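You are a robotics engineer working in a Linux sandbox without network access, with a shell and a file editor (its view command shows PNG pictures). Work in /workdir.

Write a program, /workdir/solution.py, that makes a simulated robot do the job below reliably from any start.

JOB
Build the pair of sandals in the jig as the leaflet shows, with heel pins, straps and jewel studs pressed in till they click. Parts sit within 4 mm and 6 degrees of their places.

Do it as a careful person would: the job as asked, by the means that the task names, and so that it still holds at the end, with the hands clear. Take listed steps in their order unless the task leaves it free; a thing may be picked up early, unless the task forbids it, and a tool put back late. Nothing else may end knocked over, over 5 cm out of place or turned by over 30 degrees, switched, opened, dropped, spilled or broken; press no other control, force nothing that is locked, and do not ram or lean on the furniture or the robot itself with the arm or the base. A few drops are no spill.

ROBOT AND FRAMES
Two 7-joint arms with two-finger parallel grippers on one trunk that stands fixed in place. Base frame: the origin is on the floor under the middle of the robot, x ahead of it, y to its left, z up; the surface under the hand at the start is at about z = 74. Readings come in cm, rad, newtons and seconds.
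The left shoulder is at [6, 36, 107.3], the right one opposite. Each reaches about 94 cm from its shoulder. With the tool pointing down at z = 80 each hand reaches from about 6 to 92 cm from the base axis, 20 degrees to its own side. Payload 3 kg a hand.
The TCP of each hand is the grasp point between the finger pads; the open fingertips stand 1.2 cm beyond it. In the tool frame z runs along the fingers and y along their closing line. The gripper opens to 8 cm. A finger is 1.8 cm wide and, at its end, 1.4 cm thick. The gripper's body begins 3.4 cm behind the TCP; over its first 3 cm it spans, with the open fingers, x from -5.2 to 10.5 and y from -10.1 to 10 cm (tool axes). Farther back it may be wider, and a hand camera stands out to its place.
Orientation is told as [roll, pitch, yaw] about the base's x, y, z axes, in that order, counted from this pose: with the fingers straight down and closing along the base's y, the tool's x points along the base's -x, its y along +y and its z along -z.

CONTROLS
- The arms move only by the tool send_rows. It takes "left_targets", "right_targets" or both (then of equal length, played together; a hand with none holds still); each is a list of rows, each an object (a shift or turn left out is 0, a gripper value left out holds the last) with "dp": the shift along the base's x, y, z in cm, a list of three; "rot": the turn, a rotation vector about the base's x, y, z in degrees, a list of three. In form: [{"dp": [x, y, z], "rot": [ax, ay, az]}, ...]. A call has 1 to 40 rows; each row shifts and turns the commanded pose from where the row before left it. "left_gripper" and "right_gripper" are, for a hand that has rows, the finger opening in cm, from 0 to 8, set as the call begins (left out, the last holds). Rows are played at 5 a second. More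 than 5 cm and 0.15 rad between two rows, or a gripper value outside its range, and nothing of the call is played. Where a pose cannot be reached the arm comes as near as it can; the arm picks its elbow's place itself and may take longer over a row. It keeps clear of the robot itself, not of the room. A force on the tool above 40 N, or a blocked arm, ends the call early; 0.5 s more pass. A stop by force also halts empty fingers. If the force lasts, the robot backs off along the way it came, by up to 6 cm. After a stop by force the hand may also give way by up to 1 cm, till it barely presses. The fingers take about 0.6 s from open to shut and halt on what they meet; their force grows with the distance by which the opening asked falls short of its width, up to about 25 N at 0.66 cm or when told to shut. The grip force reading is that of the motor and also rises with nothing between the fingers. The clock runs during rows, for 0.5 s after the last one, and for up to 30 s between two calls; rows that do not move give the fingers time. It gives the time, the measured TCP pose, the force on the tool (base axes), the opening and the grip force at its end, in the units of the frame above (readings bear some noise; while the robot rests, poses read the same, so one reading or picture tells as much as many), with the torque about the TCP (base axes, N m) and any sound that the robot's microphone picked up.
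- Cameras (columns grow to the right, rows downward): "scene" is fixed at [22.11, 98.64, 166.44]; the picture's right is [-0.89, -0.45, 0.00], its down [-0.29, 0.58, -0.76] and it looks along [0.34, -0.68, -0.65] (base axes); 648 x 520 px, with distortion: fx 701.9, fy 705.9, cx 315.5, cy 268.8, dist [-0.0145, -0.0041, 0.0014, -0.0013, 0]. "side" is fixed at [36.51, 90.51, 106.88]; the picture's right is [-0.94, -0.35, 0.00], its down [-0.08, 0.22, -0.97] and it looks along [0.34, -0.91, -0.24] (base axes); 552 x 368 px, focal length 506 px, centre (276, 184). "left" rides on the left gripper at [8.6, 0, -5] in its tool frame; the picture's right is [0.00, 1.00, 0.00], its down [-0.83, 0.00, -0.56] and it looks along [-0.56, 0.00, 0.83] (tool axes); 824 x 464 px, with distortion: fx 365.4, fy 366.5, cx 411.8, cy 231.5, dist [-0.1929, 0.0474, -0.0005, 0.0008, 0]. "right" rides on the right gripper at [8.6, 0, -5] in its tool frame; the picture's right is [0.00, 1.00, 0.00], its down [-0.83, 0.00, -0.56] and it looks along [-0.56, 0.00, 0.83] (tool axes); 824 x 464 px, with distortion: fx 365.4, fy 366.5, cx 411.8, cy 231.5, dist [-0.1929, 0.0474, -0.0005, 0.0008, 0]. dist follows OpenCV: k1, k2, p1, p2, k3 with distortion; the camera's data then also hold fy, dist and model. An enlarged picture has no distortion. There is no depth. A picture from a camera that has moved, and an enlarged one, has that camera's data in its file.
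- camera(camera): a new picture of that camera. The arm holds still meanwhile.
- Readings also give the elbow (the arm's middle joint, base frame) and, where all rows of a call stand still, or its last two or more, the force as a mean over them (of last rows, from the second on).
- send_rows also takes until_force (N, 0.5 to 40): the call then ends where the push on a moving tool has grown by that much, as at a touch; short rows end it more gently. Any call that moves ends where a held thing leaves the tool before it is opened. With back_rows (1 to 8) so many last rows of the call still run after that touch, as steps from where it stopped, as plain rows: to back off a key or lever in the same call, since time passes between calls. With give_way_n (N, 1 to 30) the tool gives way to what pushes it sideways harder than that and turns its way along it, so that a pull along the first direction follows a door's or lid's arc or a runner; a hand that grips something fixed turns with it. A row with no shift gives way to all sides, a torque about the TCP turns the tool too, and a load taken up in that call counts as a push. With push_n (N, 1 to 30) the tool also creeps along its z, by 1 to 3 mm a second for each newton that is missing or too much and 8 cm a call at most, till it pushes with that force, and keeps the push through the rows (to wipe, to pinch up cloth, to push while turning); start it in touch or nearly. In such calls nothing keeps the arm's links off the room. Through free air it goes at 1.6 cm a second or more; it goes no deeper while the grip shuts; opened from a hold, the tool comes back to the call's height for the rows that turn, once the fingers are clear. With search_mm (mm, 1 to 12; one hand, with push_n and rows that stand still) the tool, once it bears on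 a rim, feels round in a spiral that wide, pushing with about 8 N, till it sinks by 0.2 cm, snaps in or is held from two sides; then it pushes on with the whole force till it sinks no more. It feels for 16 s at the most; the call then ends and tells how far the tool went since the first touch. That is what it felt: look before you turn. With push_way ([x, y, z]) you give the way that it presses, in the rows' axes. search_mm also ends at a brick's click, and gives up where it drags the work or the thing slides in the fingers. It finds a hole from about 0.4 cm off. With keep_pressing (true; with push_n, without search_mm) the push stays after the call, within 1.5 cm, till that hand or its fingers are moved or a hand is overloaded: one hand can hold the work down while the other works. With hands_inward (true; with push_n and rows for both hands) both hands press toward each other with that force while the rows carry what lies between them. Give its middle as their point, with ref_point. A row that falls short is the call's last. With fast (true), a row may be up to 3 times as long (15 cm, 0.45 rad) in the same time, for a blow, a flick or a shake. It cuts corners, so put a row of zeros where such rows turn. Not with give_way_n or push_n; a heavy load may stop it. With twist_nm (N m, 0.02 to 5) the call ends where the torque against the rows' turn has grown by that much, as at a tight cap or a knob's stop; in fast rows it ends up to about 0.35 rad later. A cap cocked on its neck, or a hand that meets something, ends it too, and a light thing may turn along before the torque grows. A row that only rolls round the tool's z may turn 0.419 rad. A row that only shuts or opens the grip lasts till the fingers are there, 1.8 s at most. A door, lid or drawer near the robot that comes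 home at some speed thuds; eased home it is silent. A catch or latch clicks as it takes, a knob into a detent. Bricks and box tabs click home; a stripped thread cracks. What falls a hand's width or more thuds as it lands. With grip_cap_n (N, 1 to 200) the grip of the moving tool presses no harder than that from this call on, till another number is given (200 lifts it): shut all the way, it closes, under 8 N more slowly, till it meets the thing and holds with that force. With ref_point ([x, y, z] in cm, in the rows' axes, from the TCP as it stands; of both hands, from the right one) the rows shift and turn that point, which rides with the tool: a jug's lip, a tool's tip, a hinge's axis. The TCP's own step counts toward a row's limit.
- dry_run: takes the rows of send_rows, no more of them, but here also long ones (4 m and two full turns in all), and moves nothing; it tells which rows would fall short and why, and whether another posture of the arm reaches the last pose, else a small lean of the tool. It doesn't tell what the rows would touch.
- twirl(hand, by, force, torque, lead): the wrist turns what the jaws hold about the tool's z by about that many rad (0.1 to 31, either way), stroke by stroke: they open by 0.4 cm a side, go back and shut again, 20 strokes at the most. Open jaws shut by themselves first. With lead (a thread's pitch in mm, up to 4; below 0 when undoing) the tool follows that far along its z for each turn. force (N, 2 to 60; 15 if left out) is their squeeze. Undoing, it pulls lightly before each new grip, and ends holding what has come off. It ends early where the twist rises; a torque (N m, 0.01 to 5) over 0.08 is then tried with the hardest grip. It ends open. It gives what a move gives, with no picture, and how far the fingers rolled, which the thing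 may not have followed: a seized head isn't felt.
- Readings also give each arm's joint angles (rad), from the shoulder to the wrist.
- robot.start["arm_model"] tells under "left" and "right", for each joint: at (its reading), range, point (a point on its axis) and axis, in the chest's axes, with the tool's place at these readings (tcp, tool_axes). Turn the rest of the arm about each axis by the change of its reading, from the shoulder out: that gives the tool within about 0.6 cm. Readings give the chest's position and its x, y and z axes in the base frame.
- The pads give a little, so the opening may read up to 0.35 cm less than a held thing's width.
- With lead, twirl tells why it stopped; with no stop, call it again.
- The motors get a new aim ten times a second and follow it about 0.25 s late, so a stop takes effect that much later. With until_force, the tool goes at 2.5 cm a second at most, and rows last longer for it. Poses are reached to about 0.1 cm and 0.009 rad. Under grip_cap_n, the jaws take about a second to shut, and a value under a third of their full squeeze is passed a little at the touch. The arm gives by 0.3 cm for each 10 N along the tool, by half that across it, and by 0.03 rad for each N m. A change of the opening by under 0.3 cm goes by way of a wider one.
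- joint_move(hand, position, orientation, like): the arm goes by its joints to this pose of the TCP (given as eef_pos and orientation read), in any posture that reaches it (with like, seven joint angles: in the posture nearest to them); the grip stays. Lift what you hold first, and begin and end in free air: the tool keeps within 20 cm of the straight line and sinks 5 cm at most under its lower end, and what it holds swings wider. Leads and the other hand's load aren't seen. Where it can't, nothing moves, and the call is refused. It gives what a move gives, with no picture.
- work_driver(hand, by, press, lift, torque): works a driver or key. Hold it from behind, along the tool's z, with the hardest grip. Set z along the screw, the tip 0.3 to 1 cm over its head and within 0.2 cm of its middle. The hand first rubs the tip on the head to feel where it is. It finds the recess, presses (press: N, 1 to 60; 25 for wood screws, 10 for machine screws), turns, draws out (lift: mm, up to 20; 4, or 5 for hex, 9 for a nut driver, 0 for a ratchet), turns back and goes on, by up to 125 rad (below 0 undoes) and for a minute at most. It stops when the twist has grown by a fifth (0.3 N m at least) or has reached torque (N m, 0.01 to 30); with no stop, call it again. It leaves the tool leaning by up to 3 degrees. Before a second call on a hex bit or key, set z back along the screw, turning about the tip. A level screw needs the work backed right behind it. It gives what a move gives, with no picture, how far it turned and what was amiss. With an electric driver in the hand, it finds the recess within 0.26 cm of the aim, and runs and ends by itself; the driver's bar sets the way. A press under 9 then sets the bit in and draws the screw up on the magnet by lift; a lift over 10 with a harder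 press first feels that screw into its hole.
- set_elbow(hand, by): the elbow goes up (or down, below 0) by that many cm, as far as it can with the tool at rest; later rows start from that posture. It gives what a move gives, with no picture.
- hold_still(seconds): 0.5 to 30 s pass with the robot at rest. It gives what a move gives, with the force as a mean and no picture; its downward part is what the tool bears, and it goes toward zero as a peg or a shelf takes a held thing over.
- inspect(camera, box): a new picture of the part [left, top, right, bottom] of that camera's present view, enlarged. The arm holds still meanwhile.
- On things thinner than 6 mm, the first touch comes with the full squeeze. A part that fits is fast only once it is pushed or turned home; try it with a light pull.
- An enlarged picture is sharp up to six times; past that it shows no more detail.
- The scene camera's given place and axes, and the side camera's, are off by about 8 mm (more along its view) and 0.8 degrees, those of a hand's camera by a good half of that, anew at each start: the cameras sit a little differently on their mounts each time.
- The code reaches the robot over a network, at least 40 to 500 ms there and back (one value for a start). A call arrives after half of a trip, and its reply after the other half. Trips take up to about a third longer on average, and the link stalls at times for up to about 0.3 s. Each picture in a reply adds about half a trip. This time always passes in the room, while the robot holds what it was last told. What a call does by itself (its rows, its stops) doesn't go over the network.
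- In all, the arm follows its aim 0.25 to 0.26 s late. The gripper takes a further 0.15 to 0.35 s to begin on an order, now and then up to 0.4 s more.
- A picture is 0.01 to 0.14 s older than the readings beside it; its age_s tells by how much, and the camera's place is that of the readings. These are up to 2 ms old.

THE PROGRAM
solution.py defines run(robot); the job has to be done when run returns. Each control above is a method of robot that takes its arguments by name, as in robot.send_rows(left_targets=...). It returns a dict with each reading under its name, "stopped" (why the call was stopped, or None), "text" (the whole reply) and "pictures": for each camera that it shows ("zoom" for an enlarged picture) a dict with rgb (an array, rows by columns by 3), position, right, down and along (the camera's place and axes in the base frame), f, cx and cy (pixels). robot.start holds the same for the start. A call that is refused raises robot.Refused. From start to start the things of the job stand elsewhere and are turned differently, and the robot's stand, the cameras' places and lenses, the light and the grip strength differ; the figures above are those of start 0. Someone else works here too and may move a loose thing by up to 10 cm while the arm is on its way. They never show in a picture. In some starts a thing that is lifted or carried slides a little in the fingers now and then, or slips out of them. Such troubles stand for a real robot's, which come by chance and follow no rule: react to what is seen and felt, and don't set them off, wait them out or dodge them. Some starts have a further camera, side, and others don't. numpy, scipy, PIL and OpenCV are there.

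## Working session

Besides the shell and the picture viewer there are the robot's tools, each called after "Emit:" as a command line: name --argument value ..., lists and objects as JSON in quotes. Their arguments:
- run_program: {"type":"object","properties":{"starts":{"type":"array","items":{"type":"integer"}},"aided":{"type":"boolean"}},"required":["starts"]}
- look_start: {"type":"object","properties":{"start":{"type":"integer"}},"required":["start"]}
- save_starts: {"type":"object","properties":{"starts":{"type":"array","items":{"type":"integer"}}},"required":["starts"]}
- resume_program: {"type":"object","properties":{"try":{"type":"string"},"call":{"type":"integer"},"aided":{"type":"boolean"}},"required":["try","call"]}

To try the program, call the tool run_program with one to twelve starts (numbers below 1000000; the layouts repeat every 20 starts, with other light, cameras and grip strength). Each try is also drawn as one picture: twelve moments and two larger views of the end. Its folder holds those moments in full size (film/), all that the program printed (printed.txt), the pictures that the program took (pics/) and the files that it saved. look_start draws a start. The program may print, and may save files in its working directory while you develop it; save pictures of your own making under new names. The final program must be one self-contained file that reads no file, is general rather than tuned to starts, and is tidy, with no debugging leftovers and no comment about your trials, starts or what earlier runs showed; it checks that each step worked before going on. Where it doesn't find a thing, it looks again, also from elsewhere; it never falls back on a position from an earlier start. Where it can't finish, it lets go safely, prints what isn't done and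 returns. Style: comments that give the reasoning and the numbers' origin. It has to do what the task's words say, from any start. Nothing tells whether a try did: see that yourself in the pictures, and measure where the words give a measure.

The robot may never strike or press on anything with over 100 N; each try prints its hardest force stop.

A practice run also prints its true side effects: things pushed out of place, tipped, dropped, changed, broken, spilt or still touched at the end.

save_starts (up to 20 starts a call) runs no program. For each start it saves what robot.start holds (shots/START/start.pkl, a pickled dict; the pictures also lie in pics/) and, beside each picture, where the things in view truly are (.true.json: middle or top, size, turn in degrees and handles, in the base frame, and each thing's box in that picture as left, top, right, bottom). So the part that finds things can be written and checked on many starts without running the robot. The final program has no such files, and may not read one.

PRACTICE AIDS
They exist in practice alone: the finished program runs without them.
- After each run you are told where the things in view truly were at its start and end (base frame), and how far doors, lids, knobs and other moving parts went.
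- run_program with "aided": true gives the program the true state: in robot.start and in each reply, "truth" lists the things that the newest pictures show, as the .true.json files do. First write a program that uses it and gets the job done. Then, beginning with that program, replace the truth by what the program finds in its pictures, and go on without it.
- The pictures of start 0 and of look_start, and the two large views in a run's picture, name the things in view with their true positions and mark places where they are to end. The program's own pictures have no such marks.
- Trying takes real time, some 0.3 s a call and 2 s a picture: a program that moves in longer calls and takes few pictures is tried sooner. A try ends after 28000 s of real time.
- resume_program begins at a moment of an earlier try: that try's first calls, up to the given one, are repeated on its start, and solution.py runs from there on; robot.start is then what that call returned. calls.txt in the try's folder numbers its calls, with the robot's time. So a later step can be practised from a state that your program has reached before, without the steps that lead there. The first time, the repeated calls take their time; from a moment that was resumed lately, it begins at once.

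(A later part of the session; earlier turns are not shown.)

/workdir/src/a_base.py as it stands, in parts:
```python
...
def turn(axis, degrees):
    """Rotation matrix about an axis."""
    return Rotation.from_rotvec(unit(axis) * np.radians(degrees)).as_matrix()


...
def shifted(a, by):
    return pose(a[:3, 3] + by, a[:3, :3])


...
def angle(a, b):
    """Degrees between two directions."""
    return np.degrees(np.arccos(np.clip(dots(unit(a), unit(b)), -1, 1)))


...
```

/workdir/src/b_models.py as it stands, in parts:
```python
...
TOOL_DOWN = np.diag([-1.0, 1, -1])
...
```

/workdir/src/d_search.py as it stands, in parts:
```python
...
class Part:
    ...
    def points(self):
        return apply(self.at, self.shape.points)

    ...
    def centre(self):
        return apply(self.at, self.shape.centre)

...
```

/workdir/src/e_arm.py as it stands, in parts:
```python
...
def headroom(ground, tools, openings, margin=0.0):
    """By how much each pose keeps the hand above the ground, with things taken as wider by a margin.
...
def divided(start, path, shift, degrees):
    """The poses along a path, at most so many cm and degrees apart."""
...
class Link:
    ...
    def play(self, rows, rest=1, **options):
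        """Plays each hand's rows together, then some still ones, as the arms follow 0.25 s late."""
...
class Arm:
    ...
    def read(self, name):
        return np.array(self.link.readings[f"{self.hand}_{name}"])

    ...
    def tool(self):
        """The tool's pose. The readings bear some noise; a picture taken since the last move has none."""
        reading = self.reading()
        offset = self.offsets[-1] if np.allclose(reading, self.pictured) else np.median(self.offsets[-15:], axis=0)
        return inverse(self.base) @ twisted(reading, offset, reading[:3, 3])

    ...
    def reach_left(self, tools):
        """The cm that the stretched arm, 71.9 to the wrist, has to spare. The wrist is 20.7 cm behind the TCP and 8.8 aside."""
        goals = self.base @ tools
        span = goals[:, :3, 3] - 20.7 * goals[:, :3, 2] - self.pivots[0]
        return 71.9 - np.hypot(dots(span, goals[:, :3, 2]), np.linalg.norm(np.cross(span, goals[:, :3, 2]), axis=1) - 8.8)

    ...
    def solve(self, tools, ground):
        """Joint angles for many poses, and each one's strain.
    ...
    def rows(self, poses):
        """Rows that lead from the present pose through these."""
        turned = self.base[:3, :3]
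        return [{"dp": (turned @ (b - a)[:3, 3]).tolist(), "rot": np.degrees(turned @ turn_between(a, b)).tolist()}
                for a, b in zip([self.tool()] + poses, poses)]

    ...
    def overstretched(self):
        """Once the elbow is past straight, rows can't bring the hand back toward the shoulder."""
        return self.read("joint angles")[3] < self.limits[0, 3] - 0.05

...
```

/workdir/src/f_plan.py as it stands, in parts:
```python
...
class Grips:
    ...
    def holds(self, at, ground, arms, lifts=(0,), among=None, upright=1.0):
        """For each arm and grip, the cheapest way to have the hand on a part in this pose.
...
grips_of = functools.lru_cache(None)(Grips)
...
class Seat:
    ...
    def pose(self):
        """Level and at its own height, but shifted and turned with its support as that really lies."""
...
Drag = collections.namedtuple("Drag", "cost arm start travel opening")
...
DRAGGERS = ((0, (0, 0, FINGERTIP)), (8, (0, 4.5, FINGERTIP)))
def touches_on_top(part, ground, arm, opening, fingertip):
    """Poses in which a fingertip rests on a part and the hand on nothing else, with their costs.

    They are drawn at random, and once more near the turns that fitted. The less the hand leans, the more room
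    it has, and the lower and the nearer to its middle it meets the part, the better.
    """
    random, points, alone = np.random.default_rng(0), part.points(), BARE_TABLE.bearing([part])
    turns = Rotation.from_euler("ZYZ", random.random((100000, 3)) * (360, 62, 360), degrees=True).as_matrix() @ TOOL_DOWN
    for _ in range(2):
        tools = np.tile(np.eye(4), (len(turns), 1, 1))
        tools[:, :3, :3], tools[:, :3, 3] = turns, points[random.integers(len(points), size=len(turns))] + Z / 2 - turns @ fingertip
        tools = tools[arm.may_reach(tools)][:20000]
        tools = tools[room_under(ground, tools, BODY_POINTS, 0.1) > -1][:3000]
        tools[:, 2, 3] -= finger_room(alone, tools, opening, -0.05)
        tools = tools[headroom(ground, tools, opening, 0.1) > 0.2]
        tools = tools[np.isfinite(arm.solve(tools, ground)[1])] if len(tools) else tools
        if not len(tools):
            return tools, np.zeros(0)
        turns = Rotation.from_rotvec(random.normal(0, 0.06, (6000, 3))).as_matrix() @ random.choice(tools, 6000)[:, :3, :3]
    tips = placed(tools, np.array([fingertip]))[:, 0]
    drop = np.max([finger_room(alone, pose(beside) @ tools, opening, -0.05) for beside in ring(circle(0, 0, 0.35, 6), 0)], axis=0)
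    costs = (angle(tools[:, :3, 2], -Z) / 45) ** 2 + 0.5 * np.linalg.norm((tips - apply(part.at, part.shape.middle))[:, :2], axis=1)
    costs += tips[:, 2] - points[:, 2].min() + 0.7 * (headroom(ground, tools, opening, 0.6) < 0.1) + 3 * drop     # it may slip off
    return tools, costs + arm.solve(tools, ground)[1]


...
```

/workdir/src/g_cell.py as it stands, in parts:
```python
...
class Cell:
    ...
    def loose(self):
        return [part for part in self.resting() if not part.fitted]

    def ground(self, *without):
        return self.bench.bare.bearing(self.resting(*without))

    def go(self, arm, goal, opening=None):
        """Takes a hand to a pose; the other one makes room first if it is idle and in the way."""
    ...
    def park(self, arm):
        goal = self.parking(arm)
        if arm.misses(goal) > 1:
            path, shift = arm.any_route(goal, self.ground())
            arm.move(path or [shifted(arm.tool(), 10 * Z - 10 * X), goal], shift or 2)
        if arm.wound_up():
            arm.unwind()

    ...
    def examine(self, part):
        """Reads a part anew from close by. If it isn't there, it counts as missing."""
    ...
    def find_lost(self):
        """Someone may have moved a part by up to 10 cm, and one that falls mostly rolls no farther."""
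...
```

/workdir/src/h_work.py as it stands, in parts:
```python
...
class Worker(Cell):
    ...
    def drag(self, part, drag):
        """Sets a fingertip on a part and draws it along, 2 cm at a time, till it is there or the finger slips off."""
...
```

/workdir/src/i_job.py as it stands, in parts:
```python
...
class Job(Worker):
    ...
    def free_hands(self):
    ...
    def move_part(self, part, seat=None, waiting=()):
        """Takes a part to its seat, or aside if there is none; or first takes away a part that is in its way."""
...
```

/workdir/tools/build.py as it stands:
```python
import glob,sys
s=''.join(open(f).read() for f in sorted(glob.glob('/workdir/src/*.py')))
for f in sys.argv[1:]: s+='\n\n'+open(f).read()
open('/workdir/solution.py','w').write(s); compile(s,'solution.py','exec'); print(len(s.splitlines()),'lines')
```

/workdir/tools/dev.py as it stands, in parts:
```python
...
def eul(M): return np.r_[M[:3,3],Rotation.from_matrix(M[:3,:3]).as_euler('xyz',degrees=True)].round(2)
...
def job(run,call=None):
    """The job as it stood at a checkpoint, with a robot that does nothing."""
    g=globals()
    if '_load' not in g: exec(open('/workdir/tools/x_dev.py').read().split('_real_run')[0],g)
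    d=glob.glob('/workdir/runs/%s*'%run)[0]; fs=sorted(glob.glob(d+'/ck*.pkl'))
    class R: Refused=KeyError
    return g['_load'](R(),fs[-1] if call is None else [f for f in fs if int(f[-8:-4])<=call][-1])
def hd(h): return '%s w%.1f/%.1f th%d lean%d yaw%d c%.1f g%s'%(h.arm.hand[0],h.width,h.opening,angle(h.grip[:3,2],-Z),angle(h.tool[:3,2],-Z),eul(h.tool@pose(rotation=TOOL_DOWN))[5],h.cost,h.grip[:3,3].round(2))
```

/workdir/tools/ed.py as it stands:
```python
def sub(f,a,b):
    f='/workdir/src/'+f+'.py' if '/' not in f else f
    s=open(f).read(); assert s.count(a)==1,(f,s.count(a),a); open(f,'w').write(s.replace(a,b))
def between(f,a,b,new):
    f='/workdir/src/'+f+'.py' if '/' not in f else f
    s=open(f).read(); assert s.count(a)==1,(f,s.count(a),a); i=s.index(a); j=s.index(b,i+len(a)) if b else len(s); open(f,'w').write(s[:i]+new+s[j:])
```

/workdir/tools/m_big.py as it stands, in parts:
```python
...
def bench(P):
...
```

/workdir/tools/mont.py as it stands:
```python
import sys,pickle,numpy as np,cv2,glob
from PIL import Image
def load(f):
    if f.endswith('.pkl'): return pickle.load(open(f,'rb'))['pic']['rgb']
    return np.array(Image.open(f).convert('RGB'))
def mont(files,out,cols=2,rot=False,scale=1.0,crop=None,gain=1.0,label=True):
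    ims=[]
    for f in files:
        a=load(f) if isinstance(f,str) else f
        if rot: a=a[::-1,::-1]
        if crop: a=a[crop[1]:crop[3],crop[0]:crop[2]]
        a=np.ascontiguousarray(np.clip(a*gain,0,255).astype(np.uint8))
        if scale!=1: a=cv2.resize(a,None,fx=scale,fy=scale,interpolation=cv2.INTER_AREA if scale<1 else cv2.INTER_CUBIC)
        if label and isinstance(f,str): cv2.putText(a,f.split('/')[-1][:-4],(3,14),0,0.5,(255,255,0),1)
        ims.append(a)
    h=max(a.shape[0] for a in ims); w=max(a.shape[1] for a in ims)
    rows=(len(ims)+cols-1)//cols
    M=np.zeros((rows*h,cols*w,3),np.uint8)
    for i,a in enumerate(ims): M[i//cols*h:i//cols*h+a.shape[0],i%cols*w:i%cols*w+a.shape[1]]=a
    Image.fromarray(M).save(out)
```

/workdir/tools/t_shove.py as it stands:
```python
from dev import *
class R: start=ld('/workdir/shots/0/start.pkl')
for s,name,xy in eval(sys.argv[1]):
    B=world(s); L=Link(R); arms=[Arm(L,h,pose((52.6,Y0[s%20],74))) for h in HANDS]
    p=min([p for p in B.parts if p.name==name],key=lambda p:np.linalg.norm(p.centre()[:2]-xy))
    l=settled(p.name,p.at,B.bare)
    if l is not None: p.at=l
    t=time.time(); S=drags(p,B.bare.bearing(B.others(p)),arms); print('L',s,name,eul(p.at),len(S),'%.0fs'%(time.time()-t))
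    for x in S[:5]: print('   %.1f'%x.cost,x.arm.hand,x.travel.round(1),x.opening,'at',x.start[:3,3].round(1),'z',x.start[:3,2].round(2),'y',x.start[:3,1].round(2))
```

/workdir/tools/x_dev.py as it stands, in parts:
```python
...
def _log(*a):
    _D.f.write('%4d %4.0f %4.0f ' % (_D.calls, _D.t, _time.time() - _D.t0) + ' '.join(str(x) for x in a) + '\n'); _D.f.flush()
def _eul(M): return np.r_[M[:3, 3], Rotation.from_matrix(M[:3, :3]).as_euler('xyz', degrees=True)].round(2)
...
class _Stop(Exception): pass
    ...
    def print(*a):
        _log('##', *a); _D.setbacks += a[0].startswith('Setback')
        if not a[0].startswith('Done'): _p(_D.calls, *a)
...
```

```bash
cd /workdir; cat runs/019_start43/log.txt | sed -E 's/ +/ /g' | cut -c1-220
```

```text
 149 0 1 tip [ 38.58 24.4 0.09 -0. -0.04 -87.44]
 150 0 41 DRAG heel tip [ 38.58 24.4 0.09 -0. -0.04 -87.44] left c6.9 [-1.7 9.8 0. ] 0 lean 24 [ 37.34 26.71 2.14 166.28 20.01 129.44]
 151 504 43 rows left 6 {'left_gripper': 0.0} stop: None F [-0.3, 0.2, -0.2] op 0.01 {} 
 151 504 43 arrival [-0.12 -0.15 -0.04 -0.31 -0.34 -0.48]
 152 507 45 rows left 12 {'until_force': 3} stop: stopped in row 11 (left hand): TOUCH F [-0.5, -0.5, 0.3] op 0.01 {} 
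 152 507 45 arrival [ 0.11 0.34 -0.07 0.18 0.07 0.01]
 153 509 46 rows left 6 {'push_n': 4, 'push_way': [0, 0, -1]} stop: None F [-1.0, -2.4, 3.4] op 0.01 {} ('', [89.8, 40.57, 75.72])
 153 509 46 arrival [ 0.02 -0.13 0.24 0.02 -0.09 -0.13]
 154 510 47 rows left 6 {'push_n': 4, 'push_way': [0, 0, -1]} stop: None F [0.4, -3.5, 3.8] op 0.01 {} ('', [89.51, 42.27, 75.72])
 154 510 47 arrival [-0.02 -0.04 0. -0. -0.11 -0.03]
 155 512 48 rows left 6 {'push_n': 4, 'push_way': [0, 0, -1]} stop: None F [-0.1, -3.8, 3.6] op 0.01 {} ('', [89.15, 44.03, 75.7])
 155 512 48 arrival [ 0.11 -0.01 -0.02 0. 0.11 0.03]
 156 514 49 rows left 5 {'push_n': 4, 'push_way': [0, 0, -1]} stop: None F [-0.5, -3.4, 2.0] op 0.01 {} ('', [88.94, 45.59, 75.72])
 156 514 49 arrival [-0.01 -0. -0.02 0.04 0.01 -0.05]
 157 516 50 rows left 6 {'push_n': 4, 'push_way': [0, 0, -1]} stop: None F [-0.5, -3.1, 3.5] op 0.01 {} ('', [88.68, 47.2, 75.72])
 157 516 50 arrival [-0.04 -0.01 0.02 0. 0. 0. ]
 158 517 51 rows left 6 {'push_n': 4, 'push_way': [0, 0, -1]} stop: None F [0.6, -3.7, 5.4] op 0.01 {} ('', [88.39, 48.85, 75.72])
 158 517 51 arrival [-0.04 0. 0.01 0.02 -0.01 0.05]
 159 519 52 rows left 5 {} stop: None F [-0.6, 0.6, 0.1] op 0.01 {} 
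 159 519 52 arrival [ 0.1 0.05 0.16 -0.08 0.09 0.13]
 159 519 52 drag True
 160 521 54 rows left 5 {'left_gripper': 8.0} stop: None F [1.0, 0.0, 0.8] op 8.01 {} 
 160 521 54 arrival [ 0. 0.19 -0.05 0.03 -0.3 0.08]
 162 524 57 rows left 10 {'left_gripper': 8.0} stop: None F [-0.2, -0.1, 0.0] op 8.01 {} 
 162 524 57 arrival [ 0.17 0.05 0. 0.12 0.01 -0.11]
 164 528 62 rows left 9 {'left_gripper': 8.0} stop: None F [0.3, 0.8, -1.2] op 8.01 {} 
 164 528 62 arrival [ 0.02 -0.19 -0.06 -0.26 0.03 0.05]
 165 528 64 search [29.33 27.08] [44.49 42.24] ['v001', 'v002', 'v003'] missing ['heel tip'] []
 165 528 64 examined heel tip [ 36.92 34.36 0.09 -0. -0.04 -87.44] 0.00 -> heel tip [ 36.92 34.36 0.09 -0. -0.04 -87.44] 0.00 False ['v001', 'v002', 'v003']
 166 530 66 rows left 2 {'left_gripper': 8.0} stop: None F [0.2, 0.8, 0.2] op 8.01 {} 
 166 530 66 arrival [-0.02 0.06 -0.01 -0.04 0.09 -0.01]
 168 533 70 rows left 10 {'left_gripper': 8.0} stop: None F [-0.3, -0.2, 0.6] op 8.01 {} 
 168 533 70 arrival [ 0.1 0.13 -0.02 -0.18 -0.14 0.17]
 170 536 73 rows left 4 {'left_gripper': 8.0} stop: None F [0.0, 0.4, 0.0] op 8.01 {} 
 170 536 73 arrival [-0.01 -0.17 0.16 0.24 0.27 -0.16]
 172 539 77 rows left 13 {'left_gripper': 8.0} stop: None F [-0.4, -0.4, 0.0] op 8.01 {} 
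 172 539 77 arrival [-0.22 -0.09 -0.15 0.05 -0.29 0.01]
 173 539 83 search [21.33 19.08] [52.49 50.24] ['v004', 'v005', 'v006', 'v007'] 
 + heel tip [ 38.58 24.45 0. -0.1 0.06 -90.72] 0.93 missing [] []
 173 539 83 now [ 38.58 24.45 0. -0.1 0.06 -90.72]
 174 539 102 DRAG heel tip [ 38.58 24.45 0. -0.1 0.06 -90.72] left c7.6 [-1.7 9.8 0. ] 0 lean 24 [ 37.46 26.8 2.1 166.28 20.01 129.44]
 175 561 105 rows left 18 {'left_gripper': 0.0} stop: None F [-0.2, -0.2, 0.3] op 0.0 {} 
 175 561 105 arrival [ 0.05 -0.23 -0.25 -0.36 0.13 -0.09]
 176 564 107 rows left 13 {'until_force': 3} stop: stopped in row 12 (left hand): TOUCH F [0.4, -0.2, 0.8] op 0.0 {} 
 176 564 107 arrival [ 0. 0.26 -0.16 0.26 -0.1 0.13]
 177 566 108 rows left 6 {'push_n': 4, 'push_way': [0, 0, -1]} stop: None F [-0.4, -3.7, 3.2] op 0.0 {} ('', [89.87, 40.75, 75.73])
 177 566 108 arrival [-0.06 -0.21 0.31 0.04 -0.1 -0.08]
 178 568 110 rows left 7 {'push_n': 4, 'push_way': [0, 0, -1]} stop: None F [-0.6, -3.7, 4.7] op 0.0 {} ('', [89.53, 42.97, 75.7])
 178 568 110 arrival [ 0.02 0.02 0.03 -0.04 0.08 -0.09]
 179 570 111 rows left 6 {'push_n': 4, 'push_way': [0, 0, -1]} stop: None F [1.3, -4.1, 4.5] op 0.0 {} ('', [89.19, 44.94, 75.71])
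 179 570 111 arrival [ 0.01 0.04 -0. -0.06 0. -0. ]
 180 572 112 rows left 6 {'push_n': 4, 'push_way': [0, 0, -1]} stop: None F [1.2, -2.8, 4.6] op 0.0 {} ('', [88.81, 46.94, 75.73])
 180 572 112 arrival [ 0.04 0.04 -0.03 0.1 0.03 0.12]
 181 573 113 rows left 6 {'push_n': 4, 'push_way': [0, 0, -1]} stop: None F [-1.0, -2.8, 4.2] op 0.0 {} ('', [88.46, 48.88, 75.71])
 181 573 113 arrival [ 0.04 0.01 0.01 -0.15 0.03 -0.1 ]
 182 575 114 rows left 5 {} stop: None F [0.7, -0.9, -0.1] op 0.0 {} 
 182 575 114 arrival [ 0.03 0.01 0.04 0. -0.04 0.16]
 182 575 114 drag True
 183 577 115 rows left 5 {'left_gripper': 8.0} stop: None F [-0.2, -0.6, -0.4] op 7.97 {} 
 183 577 115 arrival [-0.03 -0.05 0.05 0.05 0.15 -0.25]
 185 580 119 rows left 10 {'left_gripper': 8.0} stop: None F [0.5, -0.3, -0.1] op 7.97 {} 
 185 580 119 arrival [-0.02 -0.05 -0.1 -0.02 0.14 0.05]
 187 583 122 rows left 4 {'left_gripper': 8.0} stop: None F [0.2, 0.1, 0.1] op 7.97 {} 
 187 583 122 arrival [-0.08 0.13 0.11 0.12 -0.14 -0.38]
 188 583 125 search [29.23 27.11] [44.39 42.27] ['v008', 'v009', 'v010'] missing ['heel tip'] []
 188 583 125 examined heel tip [ 36.81 34.39 0. -0.1 0.06 -90.72] 0.00 -> heel tip [ 36.81 34.39 0. -0.1 0.06 -90.72] 0.00 False ['v008', 'v009', 'v010']
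 189 586 127 rows left 2 {'left_gripper': 8.0} stop: None F [0.1, -0.9, 0.8] op 7.97 {} 
 189 586 127 arrival [-0. 0.03 0.09 -0.08 -0.14 0.28]
 191 589 131 rows left 10 {'left_gripper': 8.0} stop: None F [0.0, -0.1, -1.1] op 7.97 {} 
 191 589 131 arrival [-0.03 -0.06 -0.06 -0.02 0.07 0.09]
 193 591 134 rows left 4 {'left_gripper': 8.0} stop: None F [0.0, 0.2, 0.5] op 7.97 {} 
 193 591 134 arrival [ 0.12 -0.17 0.12 -0.01 0.14 -0.12]
 195 595 138 rows left 13 {'left_gripper': 8.0} stop: None F [-0.5, -0.6, 0.6] op 7.97 {} 
 195 595 138 arrival [-0.11 0. -0.16 0.25 -0.27 0.03]
 196 595 143 search [21.23 19.11] [52.39 50.27] ['v011', 'v012', 'v013', 'v014'] 
 + heel tip [ 38.56 24.52 0.05 -0.14 0.01 -93.24] 0.92 missing [] []
 196 595 143 now [ 38.56 24.52 0.05 -0.14 0.01 -93.24]
 197 601 146 rows left 13 {} stop: None F [0.3, -0.6, -0.5] op 7.97 {} 
 197 601 146 arrival [-0.03 -0.07 0.11 0.01 0.2 0.24]
 197 601 146 reach [7.64]
 198 607 150 rows right 25 {} stop: None F [0.8, -1.1, 0.4] op 8.01 {} 
 198 607 150 arrival [ 0.21 0.04 -0.03 0.15 0.04 -0.11]
 199 608 150 rows right 4 {} stop: None F [-0.2, 0.0, -0.1] op 8.01 {} 
 199 608 150 q [ 0.09 0.88 0.71 1.56 -0.86 0.87 -2.01] [11.41] [ 11.3 -5. 12.03 -179.87 -10.04 -0.07]
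 200 610 151 rows right 4 {} stop: None F [-0.1, 0.8, 0.5] op 8.01 {} 
 200 610 151 q [ 0.1 0.91 0.7 1.51 -0.85 0.88 -2.03] [10.54] [ 12.5 -5.11 11.99 -179.87 -10.04 -0.07]
 201 611 152 rows right 4 {} stop: None F [0.3, -0.4, 0.5] op 8.01 {} 
 201 611 152 q [ 0.11 0.93 0.7 1.46 -0.85 0.9 -2.06] [9.55] [ 13.73 -5.09 12. -179.87 -10.04 -0.07]
 202 612 153 rows right 4 {} stop: None F [-0.3, -0.1, 0.3] op 8.01 {} 
 202 612 153 q [ 0.12 0.96 0.69 1.41 -0.84 0.92 -2.08] [8.67] [ 14.84 -5.11 11.96 -179.87 -10.04 -0.07]
 203 614 154 rows right 4 {} stop: None F [0.1, 0.2, 0.8] op 8.01 {} 
 203 614 154 q [ 0.13 0.99 0.69 1.35 -0.84 0.94 -2.11] [7.69] [ 16.07 -5.13 11.94 -179.87 -10.04 -0.07]
 204 615 154 rows right 4 {} stop: None F [0.6, 0.4, -0.6] op 8.01 {} 
 204 615 154 q [ 0.15 1.02 0.68 1.28 -0.83 0.96 -2.14] [6.64] [ 17.29 -5.03 12.03 -179.87 -10.04 -0.07]
 205 616 155 rows right 4 {} stop: None F [-1.0, -0.5, 0.0] op 8.01 {} 
 205 616 155 q [ 0.16 1.05 0.68 1.22 -0.82 0.98 -2.17] [5.72] [ 18.49 -5.13 12.04 -179.87 -10.04 -0.07]
 206 618 156 rows right 4 {} stop: None F [-0.4, -0.2, 0.0] op 8.01 {} 
 206 618 156 q [ 0.18 1.09 0.67 1.15 -0.81 1. -2.2 ] [4.68] [ 19.72 -5.09 11.91 -179.87 -10.04 -0.07]
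 207 619 157 rows right 4 {} stop: None F [-0.2, 1.7, -1.3] op 8.01 {} 
 207 619 157 q [ 0.21 1.13 0.66 1.06 -0.81 1.03 -2.23] [3.59] [ 20.96 -5.01 11.85 -179.87 -9.98 -0.07]
 208 621 158 rows right 4 {} stop: None F [-0.8, 0.3, 0.1] op 8.01 {} 
 208 621 158 q [ 0.23 1.17 0.66 0.97 -0.8 1.06 -2.27] [2.68] [ 22.09 -5.04 11.92 -179.87 -10.04 -0.07]
 209 622 159 rows right 4 {} stop: None F [0.4, -0.6, -0.3] op 8.01 {} 
 209 622 159 q [ 0.27 1.22 0.65 0.85 -0.79 1.1 -2.31] [1.69] [ 23.27 -5.04 11.88 -179.87 -10.04 -0.07]
 210 623 160 rows right 4 {} stop: None F [-0.2, 0.1, -0.7] op 8.01 {} 
 210 623 160 q [ 0.32 1.3 0.64 0.69 -0.77 1.16 -2.37] [0.68] [ 24.5 -5.08 11.91 -179.87 -10.04 -0.07]
 210 623 160 after [ 0.32 1.3 0.64 0.69 -0.77 1.16 -2.37] [0.68] [ 24.5 -5.08 11.91 -179.87 -10.04 -0.07]
 211 629 164 rows right 25 {} stop: None F [-0.3, 0.4, -0.5] op 8.01 {} 
 211 629 164 arrival [ 0.16 -0.04 0.02 -0.24 -0.24 -0.02]
 211 629 164 parked [-0.84 -0.33 0.3 2.58 0.13 0.88 -0.63]
```

```bash
cd /workdir/tools; export OMP_NUM_THREADS=1 PYTHONPATH=$PYTHONPATH:/workdir/tools; cat > /tmp/t3.py <<'EOF'
from dev import *
j=job('017_start43',149)
part=max([p for p in j.loose() if p.name=='heel tip'],key=lambda p:p.centre()[0])
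g=j.ground(part); print(j.bench.clutter[-1][0])
rs=np.random.default_rng(1); at0=part.at.copy()
for k in range(8):
    at=shifted(at0,[rs.normal()*.08,rs.normal()*.08,-at0[2,3]+rs.uniform(0,.09)])@pose(rotation=turn(Z,rs.normal()*3))
    H=[grips_of('heel tip',sk).holds(at,g,j.arms) for sk in (False,True)]
    print(eul(at),[len(h) for h in H],[hd(h)+' sk%d'%angle(h.grip[:3,1],h.square[:3,1]) for h in list(H[1].values())[:3]])
EOF
python /tmp/t3.py
```

```text
[[ 31.65 -21.42   0.02]
 [ 52.15 -21.38   0.02]
 [ 52.07  21.42   0.02]
 [ 31.57  21.38   0.02]]
[ 38.61  24.47   0.01   0.    -0.04 -91.35] [0, 2] ['l w1.1/2.1 th39 lean40 yaw155 c5.9 g[-1.87 -0.31  2.03] sk12', 'l w0.6/1.6 th39 lean40 yaw155 c5.4 g[-1.66 -0.54  2.19] sk12']
[ 38.65  24.44   0.07  -0.    -0.04 -85.7 ] [0, 0] []
[ 38.61  24.42   0.07  -0.    -0.04 -85.8 ] [0, 0] []
[ 38.52  24.39   0.03  -0.    -0.04 -85.64] [0, 1] ['l w0.6/1.6 th39 lean40 yaw161 c5.3 g[-1.66 -0.54  2.19] sk12']
[ 38.59  24.38   0.02  -0.    -0.04 -88.21] [0, 1] ['l w0.6/1.6 th39 lean40 yaw158 c5.3 g[-1.66 -0.54  2.19] sk12']
[ 38.58  24.38   0.04  -0.    -0.04 -84.42] [0, 0] []
[ 38.37  24.25   0.05  -0.    -0.04 -88.71] [0, 2] ['l w1.1/2.1 th39 lean40 yaw158 c5.4 g[-1.87 -0.31  2.03] sk12', 'l w0.6/1.6 th39 lean40 yaw158 c5.0 g[-1.66 -0.54  2.19] sk12']
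[ 38.6   24.42   0.01   0.    -0.04 -90.78] [0, 2] ['l w1.1/2.1 th39 lean40 yaw156 c5.8 g[-1.87 -0.31  2.03] sk12', 'l w0.6/1.6 th39 lean40 yaw156 c5.3 g[-1.66 -0.54  2.19] sk12']
```

```bash
cd /workdir; ls runs/019_start43/ runs/019_start43/film runs/019_start43/pics | head -70
```

```text
runs/019_start43/:
calls.txt
film
film.png
log.txt
o0165_examine.pkl
o0188_examine.pkl
pics
printed.txt
solution.py
v001.pkl
v002.pkl
v003.pkl
v004.pkl
v005.pkl
v006.pkl
v007.pkl
v008.pkl
v009.pkl
v010.pkl
v011.pkl
v012.pkl
v013.pkl
v014.pkl

runs/019_start43/film:
00_473s.png
01_502s.png
02_502s.png
03_530s.png
04_530s.png
05_561s.png
06_561s.png
07_595s.png
08_595s.png
09_629s.png
10_629s.png
11_629s.png

runs/019_start43/pics:
181_zoom.json
181_zoom.png
194_zoom.json
194_zoom.png
196_zoom.json
196_zoom.png
198_zoom.json
198_zoom.png
201_zoom.json
201_zoom.png
203_zoom.json
203_zoom.png
205_zoom.json
205_zoom.png
207_zoom.json
207_zoom.png
219_zoom.json
219_zoom.png
221_zoom.json
221_zoom.png
223_zoom.json
223_zoom.png
225_zoom.json
225_zoom.png
227_zoom.json
227_zoom.png
229_zoom.json
229_zoom.png
232_zoom.json
232_zoom.png
```

View /workdir/runs/019_start43/film/01_502s.png

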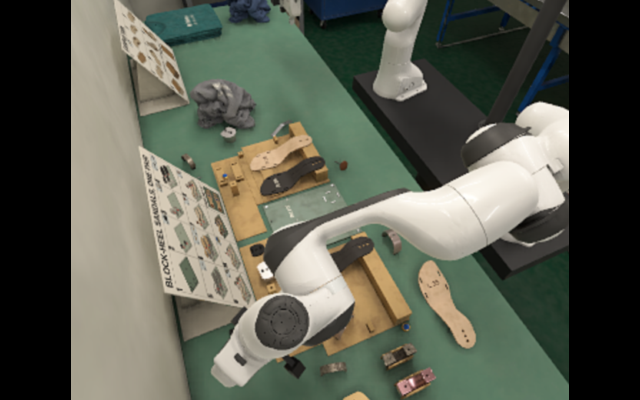

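View /workdir/runs/019_start43/pics/221_zoom.png

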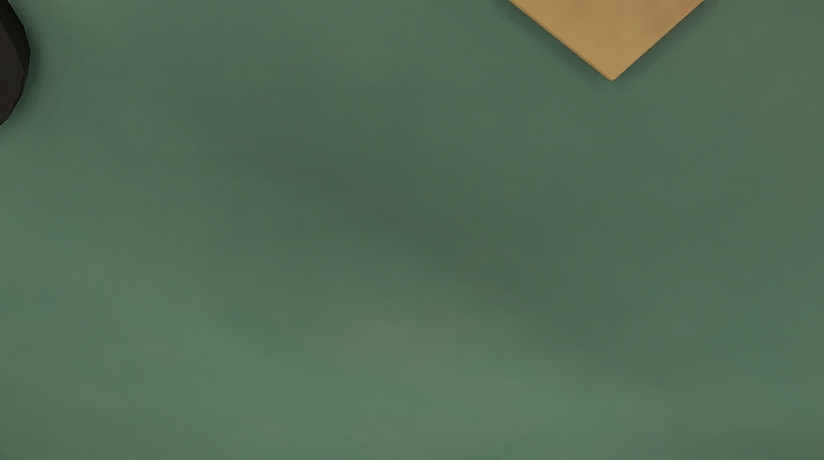

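```bash
cd /workdir/tools; export OMP_NUM_THREADS=1 PYTHONPATH=$PYTHONPATH:/workdir/tools; cat > /tmp/e6.py <<'EOF'
from ed import *
sub('f_plan','''    costs += tips[:, 2] - points[:, 2].min() + 0.7 * (headroom(ground, tools, opening, 0.6) < 0.1) + 3 * drop     # it may slip off
    return tools, costs + arm.solve(tools, ground)[1]
''','''    costs += tips[:, 2] - points[:, 2].min() + 0.7 * (headroom(ground, tools, opening, 0.6) < 0.1) + 3 * drop
    return tools, np.where(drop < 0.3, costs + arm.solve(tools, ground)[1], np.inf)       # else it would slip off
''')
EOF
python /tmp/e6.py; cd ..; cat > tools/code1.py <<'EOF'
part=min([p for p in j.loose() if p.name=='heel tip'],key=lambda p:p.centre()[0])
a=j.arms[1]
# elbow flip
j.park(j.arms[0])
g=pose((22,-5,12),turn(Y,0)@turn(Z,180)@turn(Y,10)@TOOL_DOWN)
j.go(a,g)
for k in range(8):
    j.link.play({a.hand:a.rows(divided(a.tool(),[shifted(a.tool(),1.2*X)],1,8))},rest=2)
    _log('  q',a.read('joint angles'),a.reach_left(a.tool()[None]),_eul(a.tool()))
    if a.overstretched(): break
j.free_hands()
_log('  after',a.read('joint angles'),a.reach_left(a.tool()[None]),_eul(a.tool()))
j.park(a)
_log('  parked',a.read('joint angles'))
# drag tests
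j.move_part(part)
for name in ('heel tip','heel tip','left footbed'):
    part=min([p for p in j.loose() if p.name==name],key=lambda p:p.centre()[0])
    j.examine(part)
    _log('tip',_eul(part.at))
    ground=j.ground(part); arm=j.arms[0] if part.centre()[1]>0 else j.arms[1]
    T,c=touches_on_top(part,ground,arm,*DRAGGERS[name=='heel tip' and part.dragged])
    _log(len(T),c.min())
    j.drag(part,Drag(0,arm,T[c.argmin()],np.array([-4.,0,0]) if not part.dragged else np.array([4.,0,0]),DRAGGERS[name=='heel tip' and part.dragged][0])); part.dragged+=1
    j.examine(part); j.find_lost()
EOF
python tools/build.py tools/x_dev.py; cd tools; python t_shove.py "[(3,'heel tip',(38.6,24.4)),(18,'heel tip',(41.3,28.1)),(5,'heel tip',(41.7,29.7))]"
```

```text
2771 lines
L 3 heel tip [ 38.71  24.42   0.     0.    -0.   -94.91] 22 19s
   6.6 left [-5.   8.7  0. ] 0 at [37.8 26.8  2.1] z [ 0.39 -0.11 -0.91] y [0.7  0.68 0.22]
   7.4 left [-5.   8.7  0. ] 8 at [34.5 23.9  3.2] z [ 0.17 -0.43 -0.89] y [ 0.92  0.4  -0.02]
   7.7 left [-4.6  3.9  0. ] 8 at [34.  23.6  3.1] z [ 0.19 -0.4  -0.9 ] y [ 0.88  0.47 -0.02]
   8.0 left [-4.6  3.9  0. ] 0 at [38.5 26.1  2.9] z [ 0.43 -0.19 -0.88] y [0.76 0.61 0.24]
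   8.4 left [-3.   5.2  0. ] 0 at [37.  26.3  1.8] z [ 0.32 -0.15 -0.93] y [0.75 0.65 0.15]
L 18 heel tip [41.28 28.08  0.    0.    0.   34.43] 33 17s
   5.8 left [-5.6  2.1  0. ] 8 at [38.9 33.1  1.9] z [ 0.52  0.06 -0.85] y [ 0.15 -0.99  0.01]
   5.9 left [-5.   8.7  0. ] 8 at [38.9 33.1  1.9] z [ 0.52  0.06 -0.85] y [ 0.15 -0.99  0.01]
   6.4 left [-6.  0.  0.] 8 at [38.9 33.1  1.9] z [ 0.52  0.06 -0.85] y [ 0.15 -0.99  0.01]
   6.6 left [-4.6  3.9  0. ] 8 at [38.9 33.1  1.9] z [ 0.52  0.06 -0.85] y [ 0.15 -0.99  0.01]
   7.0 left [-3.   5.2  0. ] 8 at [38.9 33.1  1.9] z [ 0.52  0.06 -0.85] y [ 0.15 -0.99  0.01]
L 5 heel tip [41.74 29.69  0.    0.    0.   51.64] 36 13s
   5.9 left [-6.  0.  0.] 8 at [39.1 34.2  2.1] z [ 0.53  0.16 -0.83] y [ 0.26 -0.96 -0.02]
   6.1 left [-4.6  3.9  0. ] 8 at [38.5 34.3  2. ] z [ 0.47  0.17 -0.86] y [ 0.35 -0.94  0.01]
   6.2 left [-7.7  6.4  0. ] 8 at [38.3 34.7  2.6] z [ 0.56  0.26 -0.78] y [ 0.28 -0.95 -0.12]
   6.3 left [-5.6  2.1  0. ] 8 at [38.8 34.7  2. ] z [ 0.52  0.12 -0.84] y [ 0.22 -0.97 -0.  ]
   6.5 left [-3.   5.2  0. ] 8 at [38.5 34.3  2. ] z [ 0.47  0.17 -0.86] y [ 0.35 -0.94  0.01]
```

Emit:
resume_program --try "017_start43" --call 149 --aided true

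```text
start 43: the program ran to its end; ended at 644 s after 67 calls; force stops 0; side effects: none; picture: runs/020_start43/film.png
truly, at the start (base frame, cm): heel tip middle [79.5, 16.0, 75.3], turned 0.0 degrees; pegged heel middle [78.8, 24.3, 76.6], turned 6.0 degrees; left slotted sole middle [61.1, 28.5, 77.3], turned 0.0 degrees; bent shank middle [72.5, 37.5, 75.8], turned 77.0 degrees; left footbed middle [53.9, 12.5, 76.6], turned -44.0 degrees; heel tip middle [91.2, 36.7, 74.9], turned -87.0 degrees; pegged heel middle [74.9, -31.6, 76.2], turned -51.0 degrees; right slotted sole middle [61.1, -4.5, 77.3], turned 0.0 degrees; bent shank middle [55.8, -30.0, 74.1], turned 29.0 degrees; right footbed middle [61.1, -15.6, 77.2], turned 0.0 degrees; padded heel pin middle [71.9, 6.8, 75.4], turned 101.0 degrees; tall silver strap middle [66.5, 45.0, 77.2], turned -56.0 degrees; low glitter strap middle [72.8, 53.2, 75.9], turned -103.0 degrees; jewel stud middle [52.0, 51.2, 74.8], turned 23.0 degrees; padded heel pin middle [90.8, -17.1, 74.9], turned 97.0 degrees; tall silver strap middle [72.9, 14.7, 77.2], turned -140.0 degrees
truly, at the end (base frame, cm): heel tip middle [43.4, 16.0, 74.9], turned 81.0 degrees; pegged heel middle [78.8, 24.3, 76.6], turned 6.0 degrees; left slotted sole middle [61.1, 28.5, 77.3], turned 0.0 degrees; bent shank middle [72.5, 37.5, 75.8], turned 77.0 degrees; left footbed middle [36.2, 50.1, 75.7], turned -91.0 degrees; heel tip middle [91.2, 36.7, 74.9], turned -87.0 degrees; pegged heel middle [74.9, -31.6, 76.2], turned -51.0 degrees; right slotted sole middle [61.1, -4.5, 77.3], turned 0.0 degrees; bent shank middle [55.8, -30.0, 74.1], turned 29.0 degrees; right footbed middle [61.1, -15.6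, 77.2], turned 0.0 degrees; padded heel pin middle [43.9, -4.9, 74.9], turned -158.0 degrees; tall silver strap middle [66.5, 45.0, 77.2], turned -56.0 degrees; low glitter strap middle [72.8, 53.2, 75.9], turned -103.0 degrees; jewel stud middle [52.0, 51.2, 74.8], turned 23.0 degrees; padded heel pin middle [90.8, -17.1, 74.9], turned 97.0 degrees; tall silver strap middle [43.5, 29.0, 76.8], turned 0.0 degrees
```

```bash
cd /workdir; cat runs/020_start43/log.txt | grep -v arrival | sed -E 's/ +/ /g' | cut -c1-220
```

```text
 150 477 5 rows left 12 {} stop: None F [-0.1, 0.2, 0.0] op 8.01 {} 
 151 483 10 rows right 25 {} stop: None F [-0.4, -0.3, 0.5] op 8.01 {} 
 152 485 11 rows right 4 {} stop: None F [0.4, -0.4, -0.2] op 8.01 {} 
 152 485 11 q [ 0.24 1.21 0.68 0.89 -0.81 1.09 -2.29] [2.01] [ 23.04 -5.15 11.97 -179.87 -10.27 -0.07]
 153 486 12 rows right 4 {} stop: None F [-0.2, -0.6, 0.0] op 8.01 {} 
 153 486 12 q [ 0.3 1.28 0.67 0.73 -0.8 1.15 -2.35] [0.92] [ 24.26 -5.02 11.94 -179.87 -10.27 -0.07]
 154 488 14 rows right 4 {} stop: None F [-0.5, -1.0, 0.1] op 8.01 {} 
 154 488 14 q [ 0.55 1.33 0.03 0.5 -0.13 1.16 -2.54] [0.07] [ 25.36 -5.19 11.99 -179.7 -10.15 -0.3 ]
 155 489 15 rows right 4 {} stop: None F [-0.9, 0.1, 0.0] op 8.01 {} 
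 155 489 15 q [ 0.55 1.33 0.03 0.5 -0.13 1.16 -2.54] [0.1] [ 25.33 -5.19 11.94 -179.7 -10.15 -0.3 ]
 156 490 16 rows right 4 {} stop: None F [0.3, 0.8, -0.6] op 8.01 {} 
 156 490 16 q [ 0.56 1.31 -0.04 0.54 -0.06 1.14 -2.56] [0.09] [ 25.36 -5.29 11.94 -179.7 -10.04 -0.18]
 157 491 16 rows right 4 {} stop: None F [0.3, 0.0, -0.6] op 8.01 {} 
 157 491 16 q [ 0.56 1.31 -0.04 0.54 -0.06 1.14 -2.56] [0.11] [ 25.39 -5.31 11.94 -179.7 -10.15 -0.3 ]
 158 492 17 rows right 4 {} stop: None F [0.4, -0.1, 0.9] op 8.01 {} 
 158 492 17 q [ 0.56 1.32 -0.04 0.51 -0.06 1.16 -2.56] [0.08] [ 25.48 -5.45 12.01 -179.7 -10.04 -0.3 ]
 159 492 18 rows right 4 {} stop: None F [0.0, -0.5, -0.2] op 8.01 {} 
 159 492 18 q [ 0.56 1.33 -0.04 0.49 -0.06 1.16 -2.56] [0.07] [ 25.56 -5.5 11.99 -179.7 -10.15 -0.3 ]
 159 492 18 after [ 0.56 1.33 -0.04 0.49 -0.06 1.16 -2.56] [0.07] [ 25.56 -5.5 11.99 -179.7 -10.15 -0.3 ]
 160 499 23 rows right 25 {} stop: None F [-0.3, 0.4, 0.5] op 8.01 {} 
 160 499 23 parked [ 0.27 -0.43 -0.78 2.56 -0.37 0.93 -0.24]
 161 499 45 PLAN heel tip [27.21 3.99 0.37 -0.01 0.05 -0.1 ] -> None 2.5 l w0.6/1.6 th0 lean0 yaw0 c0.2 | l w0.6/1.6 th0 lean0 yaw30 c0.5 
 162 516 48 rows left 14 {'left_gripper': 1.6} stop: None F [-0.5, -0.2, 0.7] op 1.6 {} 
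 163 516 49 fit confirm 0.99 0.98 
 163 516 50 confirm [0.04 0.02 0.07] [-0.01 0.02 0.08]
 164 518 52 rows left 3 {} stop: None F [0.2, 0.6, -0.7] op 1.6 {} 
 165 520 54 rows left 10 {'until_force': 5} stop: None F [-0.3, -0.8, -0.5] op 1.6 {} 
 166 521 54 rows left 2 {} stop: None F [-0.3, -0.2, 0.2] op 1.6 {} 
 167 523 56 rows left 3 {'left_gripper': 0.0} stop: None F [0.5, 0.1, -0.4] op 0.48 {} 
 167 523 56 closed 0.48 of 0.60 grip 31.9 off [-0.04 0.05 0.08 0.13 0.11 0.17]
 168 524 58 rows left 6 {'until_force': 15} stop: None F [-0.2, -0.4, 0.1] op 0.48 {} 
 169 524 60 fit measure_load 0.95 0.41 
 169 524 60 load 0.95 [-0. 0.09 -0.08] [-0.37 0.53 -1.15] ['v002']
 170 526 61 rows left 2 {} stop: None F [-0.7, 0.0, 0.3] op 0.48 {} 
 171 531 70 rows left 11 {} stop: None F [-0.1, 1.2, -0.6] op 0.48 {} 
 172 533 72 rows left 9 {'until_force': 3} stop: stopped in row 8 (left hand): TOUCH F [0.3, -0.5, -0.6] op 0.48 {} 
 172 533 72 let go at [-8.64 3.07 0.15 0.01 -0.22 30.3 ]
 173 535 73 rows left 3 {'left_gripper': 1.58} stop: None F [-0.2, 0.9, 0.1] op 1.6 {} 
 174 536 74 rows left 6 {} stop: None F [1.0, -0.3, 0.0] op 1.6 {} 
 175 539 77 rows left 3 {'left_gripper': 8.0} stop: None F [0.3, 0.2, -0.1] op 8.04 {} 
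 177 544 83 rows left 22 {'left_gripper': 8.0} stop: None F [-0.5, 0.3, 0.8] op 8.04 {} 
 178 544 85 examined heel tip [-8.64 3.07 0. 0. -0. 30.3 ] 0.00 -> heel tip [-8.62 3.03 0.11 -0.02 -0.01 30.72] 0.96 True ['v002', 'v003', 'v004']
 178 544 85 tip [-8.62 3.03 0.11 -0.02 -0.01 30.72]
 178 544 92 2566 0.9663818778006066
 178 544 92 DRAG heel tip [-8.62 3.03 0.11 -0.02 -0.01 30.72] left c0.0 [-4. 0. 0.] 0 lean 5 [ -8.95 3.44 2.56 177.98 -4.89 -139.1 ]
 179 557 100 rows left 22 {'left_gripper': 0.0} stop: None F [0.1, 0.0, 0.3] op 0.0 {} 
 180 559 102 rows left 12 {'until_force': 3} stop: stopped in row 9 (left hand): TOUCH F [-0.2, 0.5, -0.3] op 0.0 {} 
 181 561 104 rows left 6 {'push_n': 4, 'push_way': [0, 0, -1]} stop: None F [-0.6, -0.6, 8.4] op 0.0 {} ('', [41.74, 15.34, 77.42])
 182 563 106 rows left 7 {'push_n': 4, 'push_way': [0, 0, -1]} stop: None F [-1.5, -1.6, 2.5] op 0.0 {} ('', [39.42, 15.37, 77.16])
 183 565 107 rows left 5 {} stop: None F [-0.6, 0.6, -0.2] op 0.0 {} 
 184 566 109 rows left 4 {'left_gripper': 8.0} stop: None F [0.5, 0.6, 0.1] op 8.01 {} 
 186 572 114 rows left 22 {'left_gripper': 8.0} stop: None F [0.4, 0.2, 1.0] op 8.01 {} 
 188 576 119 rows left 11 {'left_gripper': 8.0} stop: None F [-0.6, 0.9, -0.7] op 8.01 {} 
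 189 576 122 search [-20.64 -4.68] [-5.48 10.48] ['v005', 'v006', 'v007'] 
 + heel tip [-8.17 4.57 0.1 0.02 -0.03 81.82] 0.91 missing [] []
 189 576 122 examined heel tip [-12.8 3.05 0.11 -0.02 -0.01 30.72] 0.00 -> heel tip [-12.8 3.05 0.11 -0.02 -0.01 30.72] 0.00 False ['v005', 'v006', 'v007']
 190 580 125 rows left 3 {'left_gripper': 8.0} stop: None F [-0.2, 0.1, -0.5] op 8.01 {} 
 192 584 130 rows left 14 {'left_gripper': 8.0} stop: None F [0.5, -0.6, 1.2] op 8.01 {} 
 193 584 132 examined heel tip [-8.17 4.57 0.1 0.02 -0.03 81.82] 0.91 -> heel tip [-8.17 4.56 0.1 -0.06 -0.04 81.68] 0.98 True ['v007', 'v008', 'v009']
 193 584 132 tip [-8.17 4.56 0.1 -0.06 -0.04 81.68]
 193 584 138 2471 1.4322935499394125
 193 584 138 DRAG heel tip [-8.17 4.56 0.1 -0.06 -0.04 81.68] left c0.0 [-4. 0. 0.] 0 lean 13 [ -8.17 4.67 2.64 -166.04 0.03 76.79]
 194 592 142 rows left 6 {'left_gripper': 0.0} stop: None F [-0.4, 0.1, -0.5] op 0.0 {} 
 195 596 145 rows left 12 {'until_force': 3} stop: None F [-0.6, -0.4, -0.3] op 0.0 {} 
 196 597 147 rows left 6 {'push_n': 4, 'push_way': [0, 0, -1]} stop: None F [3.4, 0.9, 4.6] op 0.0 {} ('', [42.62, 16.69, 76.1])
 197 599 149 rows left 7 {'push_n': 4, 'push_way': [0, 0, -1]} stop: None F [0.1, 0.4, -0.3] op 0.0 {} ('', [40.22, 16.66, 75.94])
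 198 601 150 rows left 5 {} stop: None F [-1.0, -0.3, -0.2] op 0.0 {} 
 199 603 152 rows left 4 {'left_gripper': 8.0} stop: None F [0.6, -1.2, 0.0] op 7.94 {} 
 201 608 157 rows left 19 {'left_gripper': 8.0} stop: None F [0.7, 0.6, 0.6] op 7.94 {} 
 202 608 159 examined heel tip [-10.17 4.56 0.1 -0.06 -0.04 81.68] 0.00 -> heel tip [-9.12 4.31 0.13 -0.06 -0.05 80.65] 0.97 True ['v009', 'v010', 'v011']
 203 612 163 rows left 12 {'left_gripper': 8.0} stop: None F [-0.4, 0.0, 0.7] op 7.94 {} 
 205 618 168 rows left 22 {'left_gripper': 8.0} stop: None F [-0.2, 0.4, -0.7] op 7.94 {} 
 206 618 171 examined left footbed [-12.8 46.64 0.93 -0.03 -17.35 -90.78] 1.00 -> left footbed [-12.85 46.7 0.93 0.04 -17.37 -90.79] 0.97 True ['v011', 'v012', 'v013']
 206 618 171 tip [-12.85 46.7 0.93 0.04 -17.37 -90.79]
 206 618 177 2426 1.589329868503647
 206 618 177 DRAG left footbed [-12.85 46.7 0.93 0.04 -17.37 -90.79] left c0.0 [-4. 0. 0.] 0 lean 9 [ -13.44 36.79 2.14 176.82 -9.33 -155.41]
 207 627 182 rows left 4 {'left_gripper': 0.0} stop: None F [-0.6, 0.1, 0.0] op 0.0 {} 
 208 630 184 rows left 12 {'until_force': 3} stop: stopped in row 12 (left hand): TOUCH F [-0.4, -0.9, 0.6] op 0.0 {} 
 209 632 186 rows left 6 {'push_n': 4, 'push_way': [0, 0, -1]} stop: None F [1.1, 0.3, 3.4] op 0.0 {} ('', [37.22, 48.93, 76.11])
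 210 634 187 rows left 7 {'push_n': 4, 'push_way': [0, 0, -1]} stop: None F [0.5, -0.3, 4.0] op 0.0 {} ('', [35.16, 48.97, 76.07])
 211 635 188 rows left 5 {} stop: None F [-0.4, -0.3, -0.6] op 0.0 {} 
 212 637 190 rows left 4 {'left_gripper': 8.0} stop: None F [-0.3, -0.5, -0.2] op 7.98 {} 
 214 643 195 rows left 22 {'left_gripper': 8.0} stop: None F [0.5, 0.8, 0.4] op 7.98 {} 
 215 644 196 rows left 2 {} stop: None F [-0.4, 0.2, -0.2] op 7.98 {} 
 216 644 198 examined left footbed [-16.89 46.73 0.93 0.04 -17.37 -90.79] 0.00 -> left footbed [-16.27 46.72 0.95 -0. -17.38 -90.79] 0.95 True ['v013', 'v014', 'v015']
```

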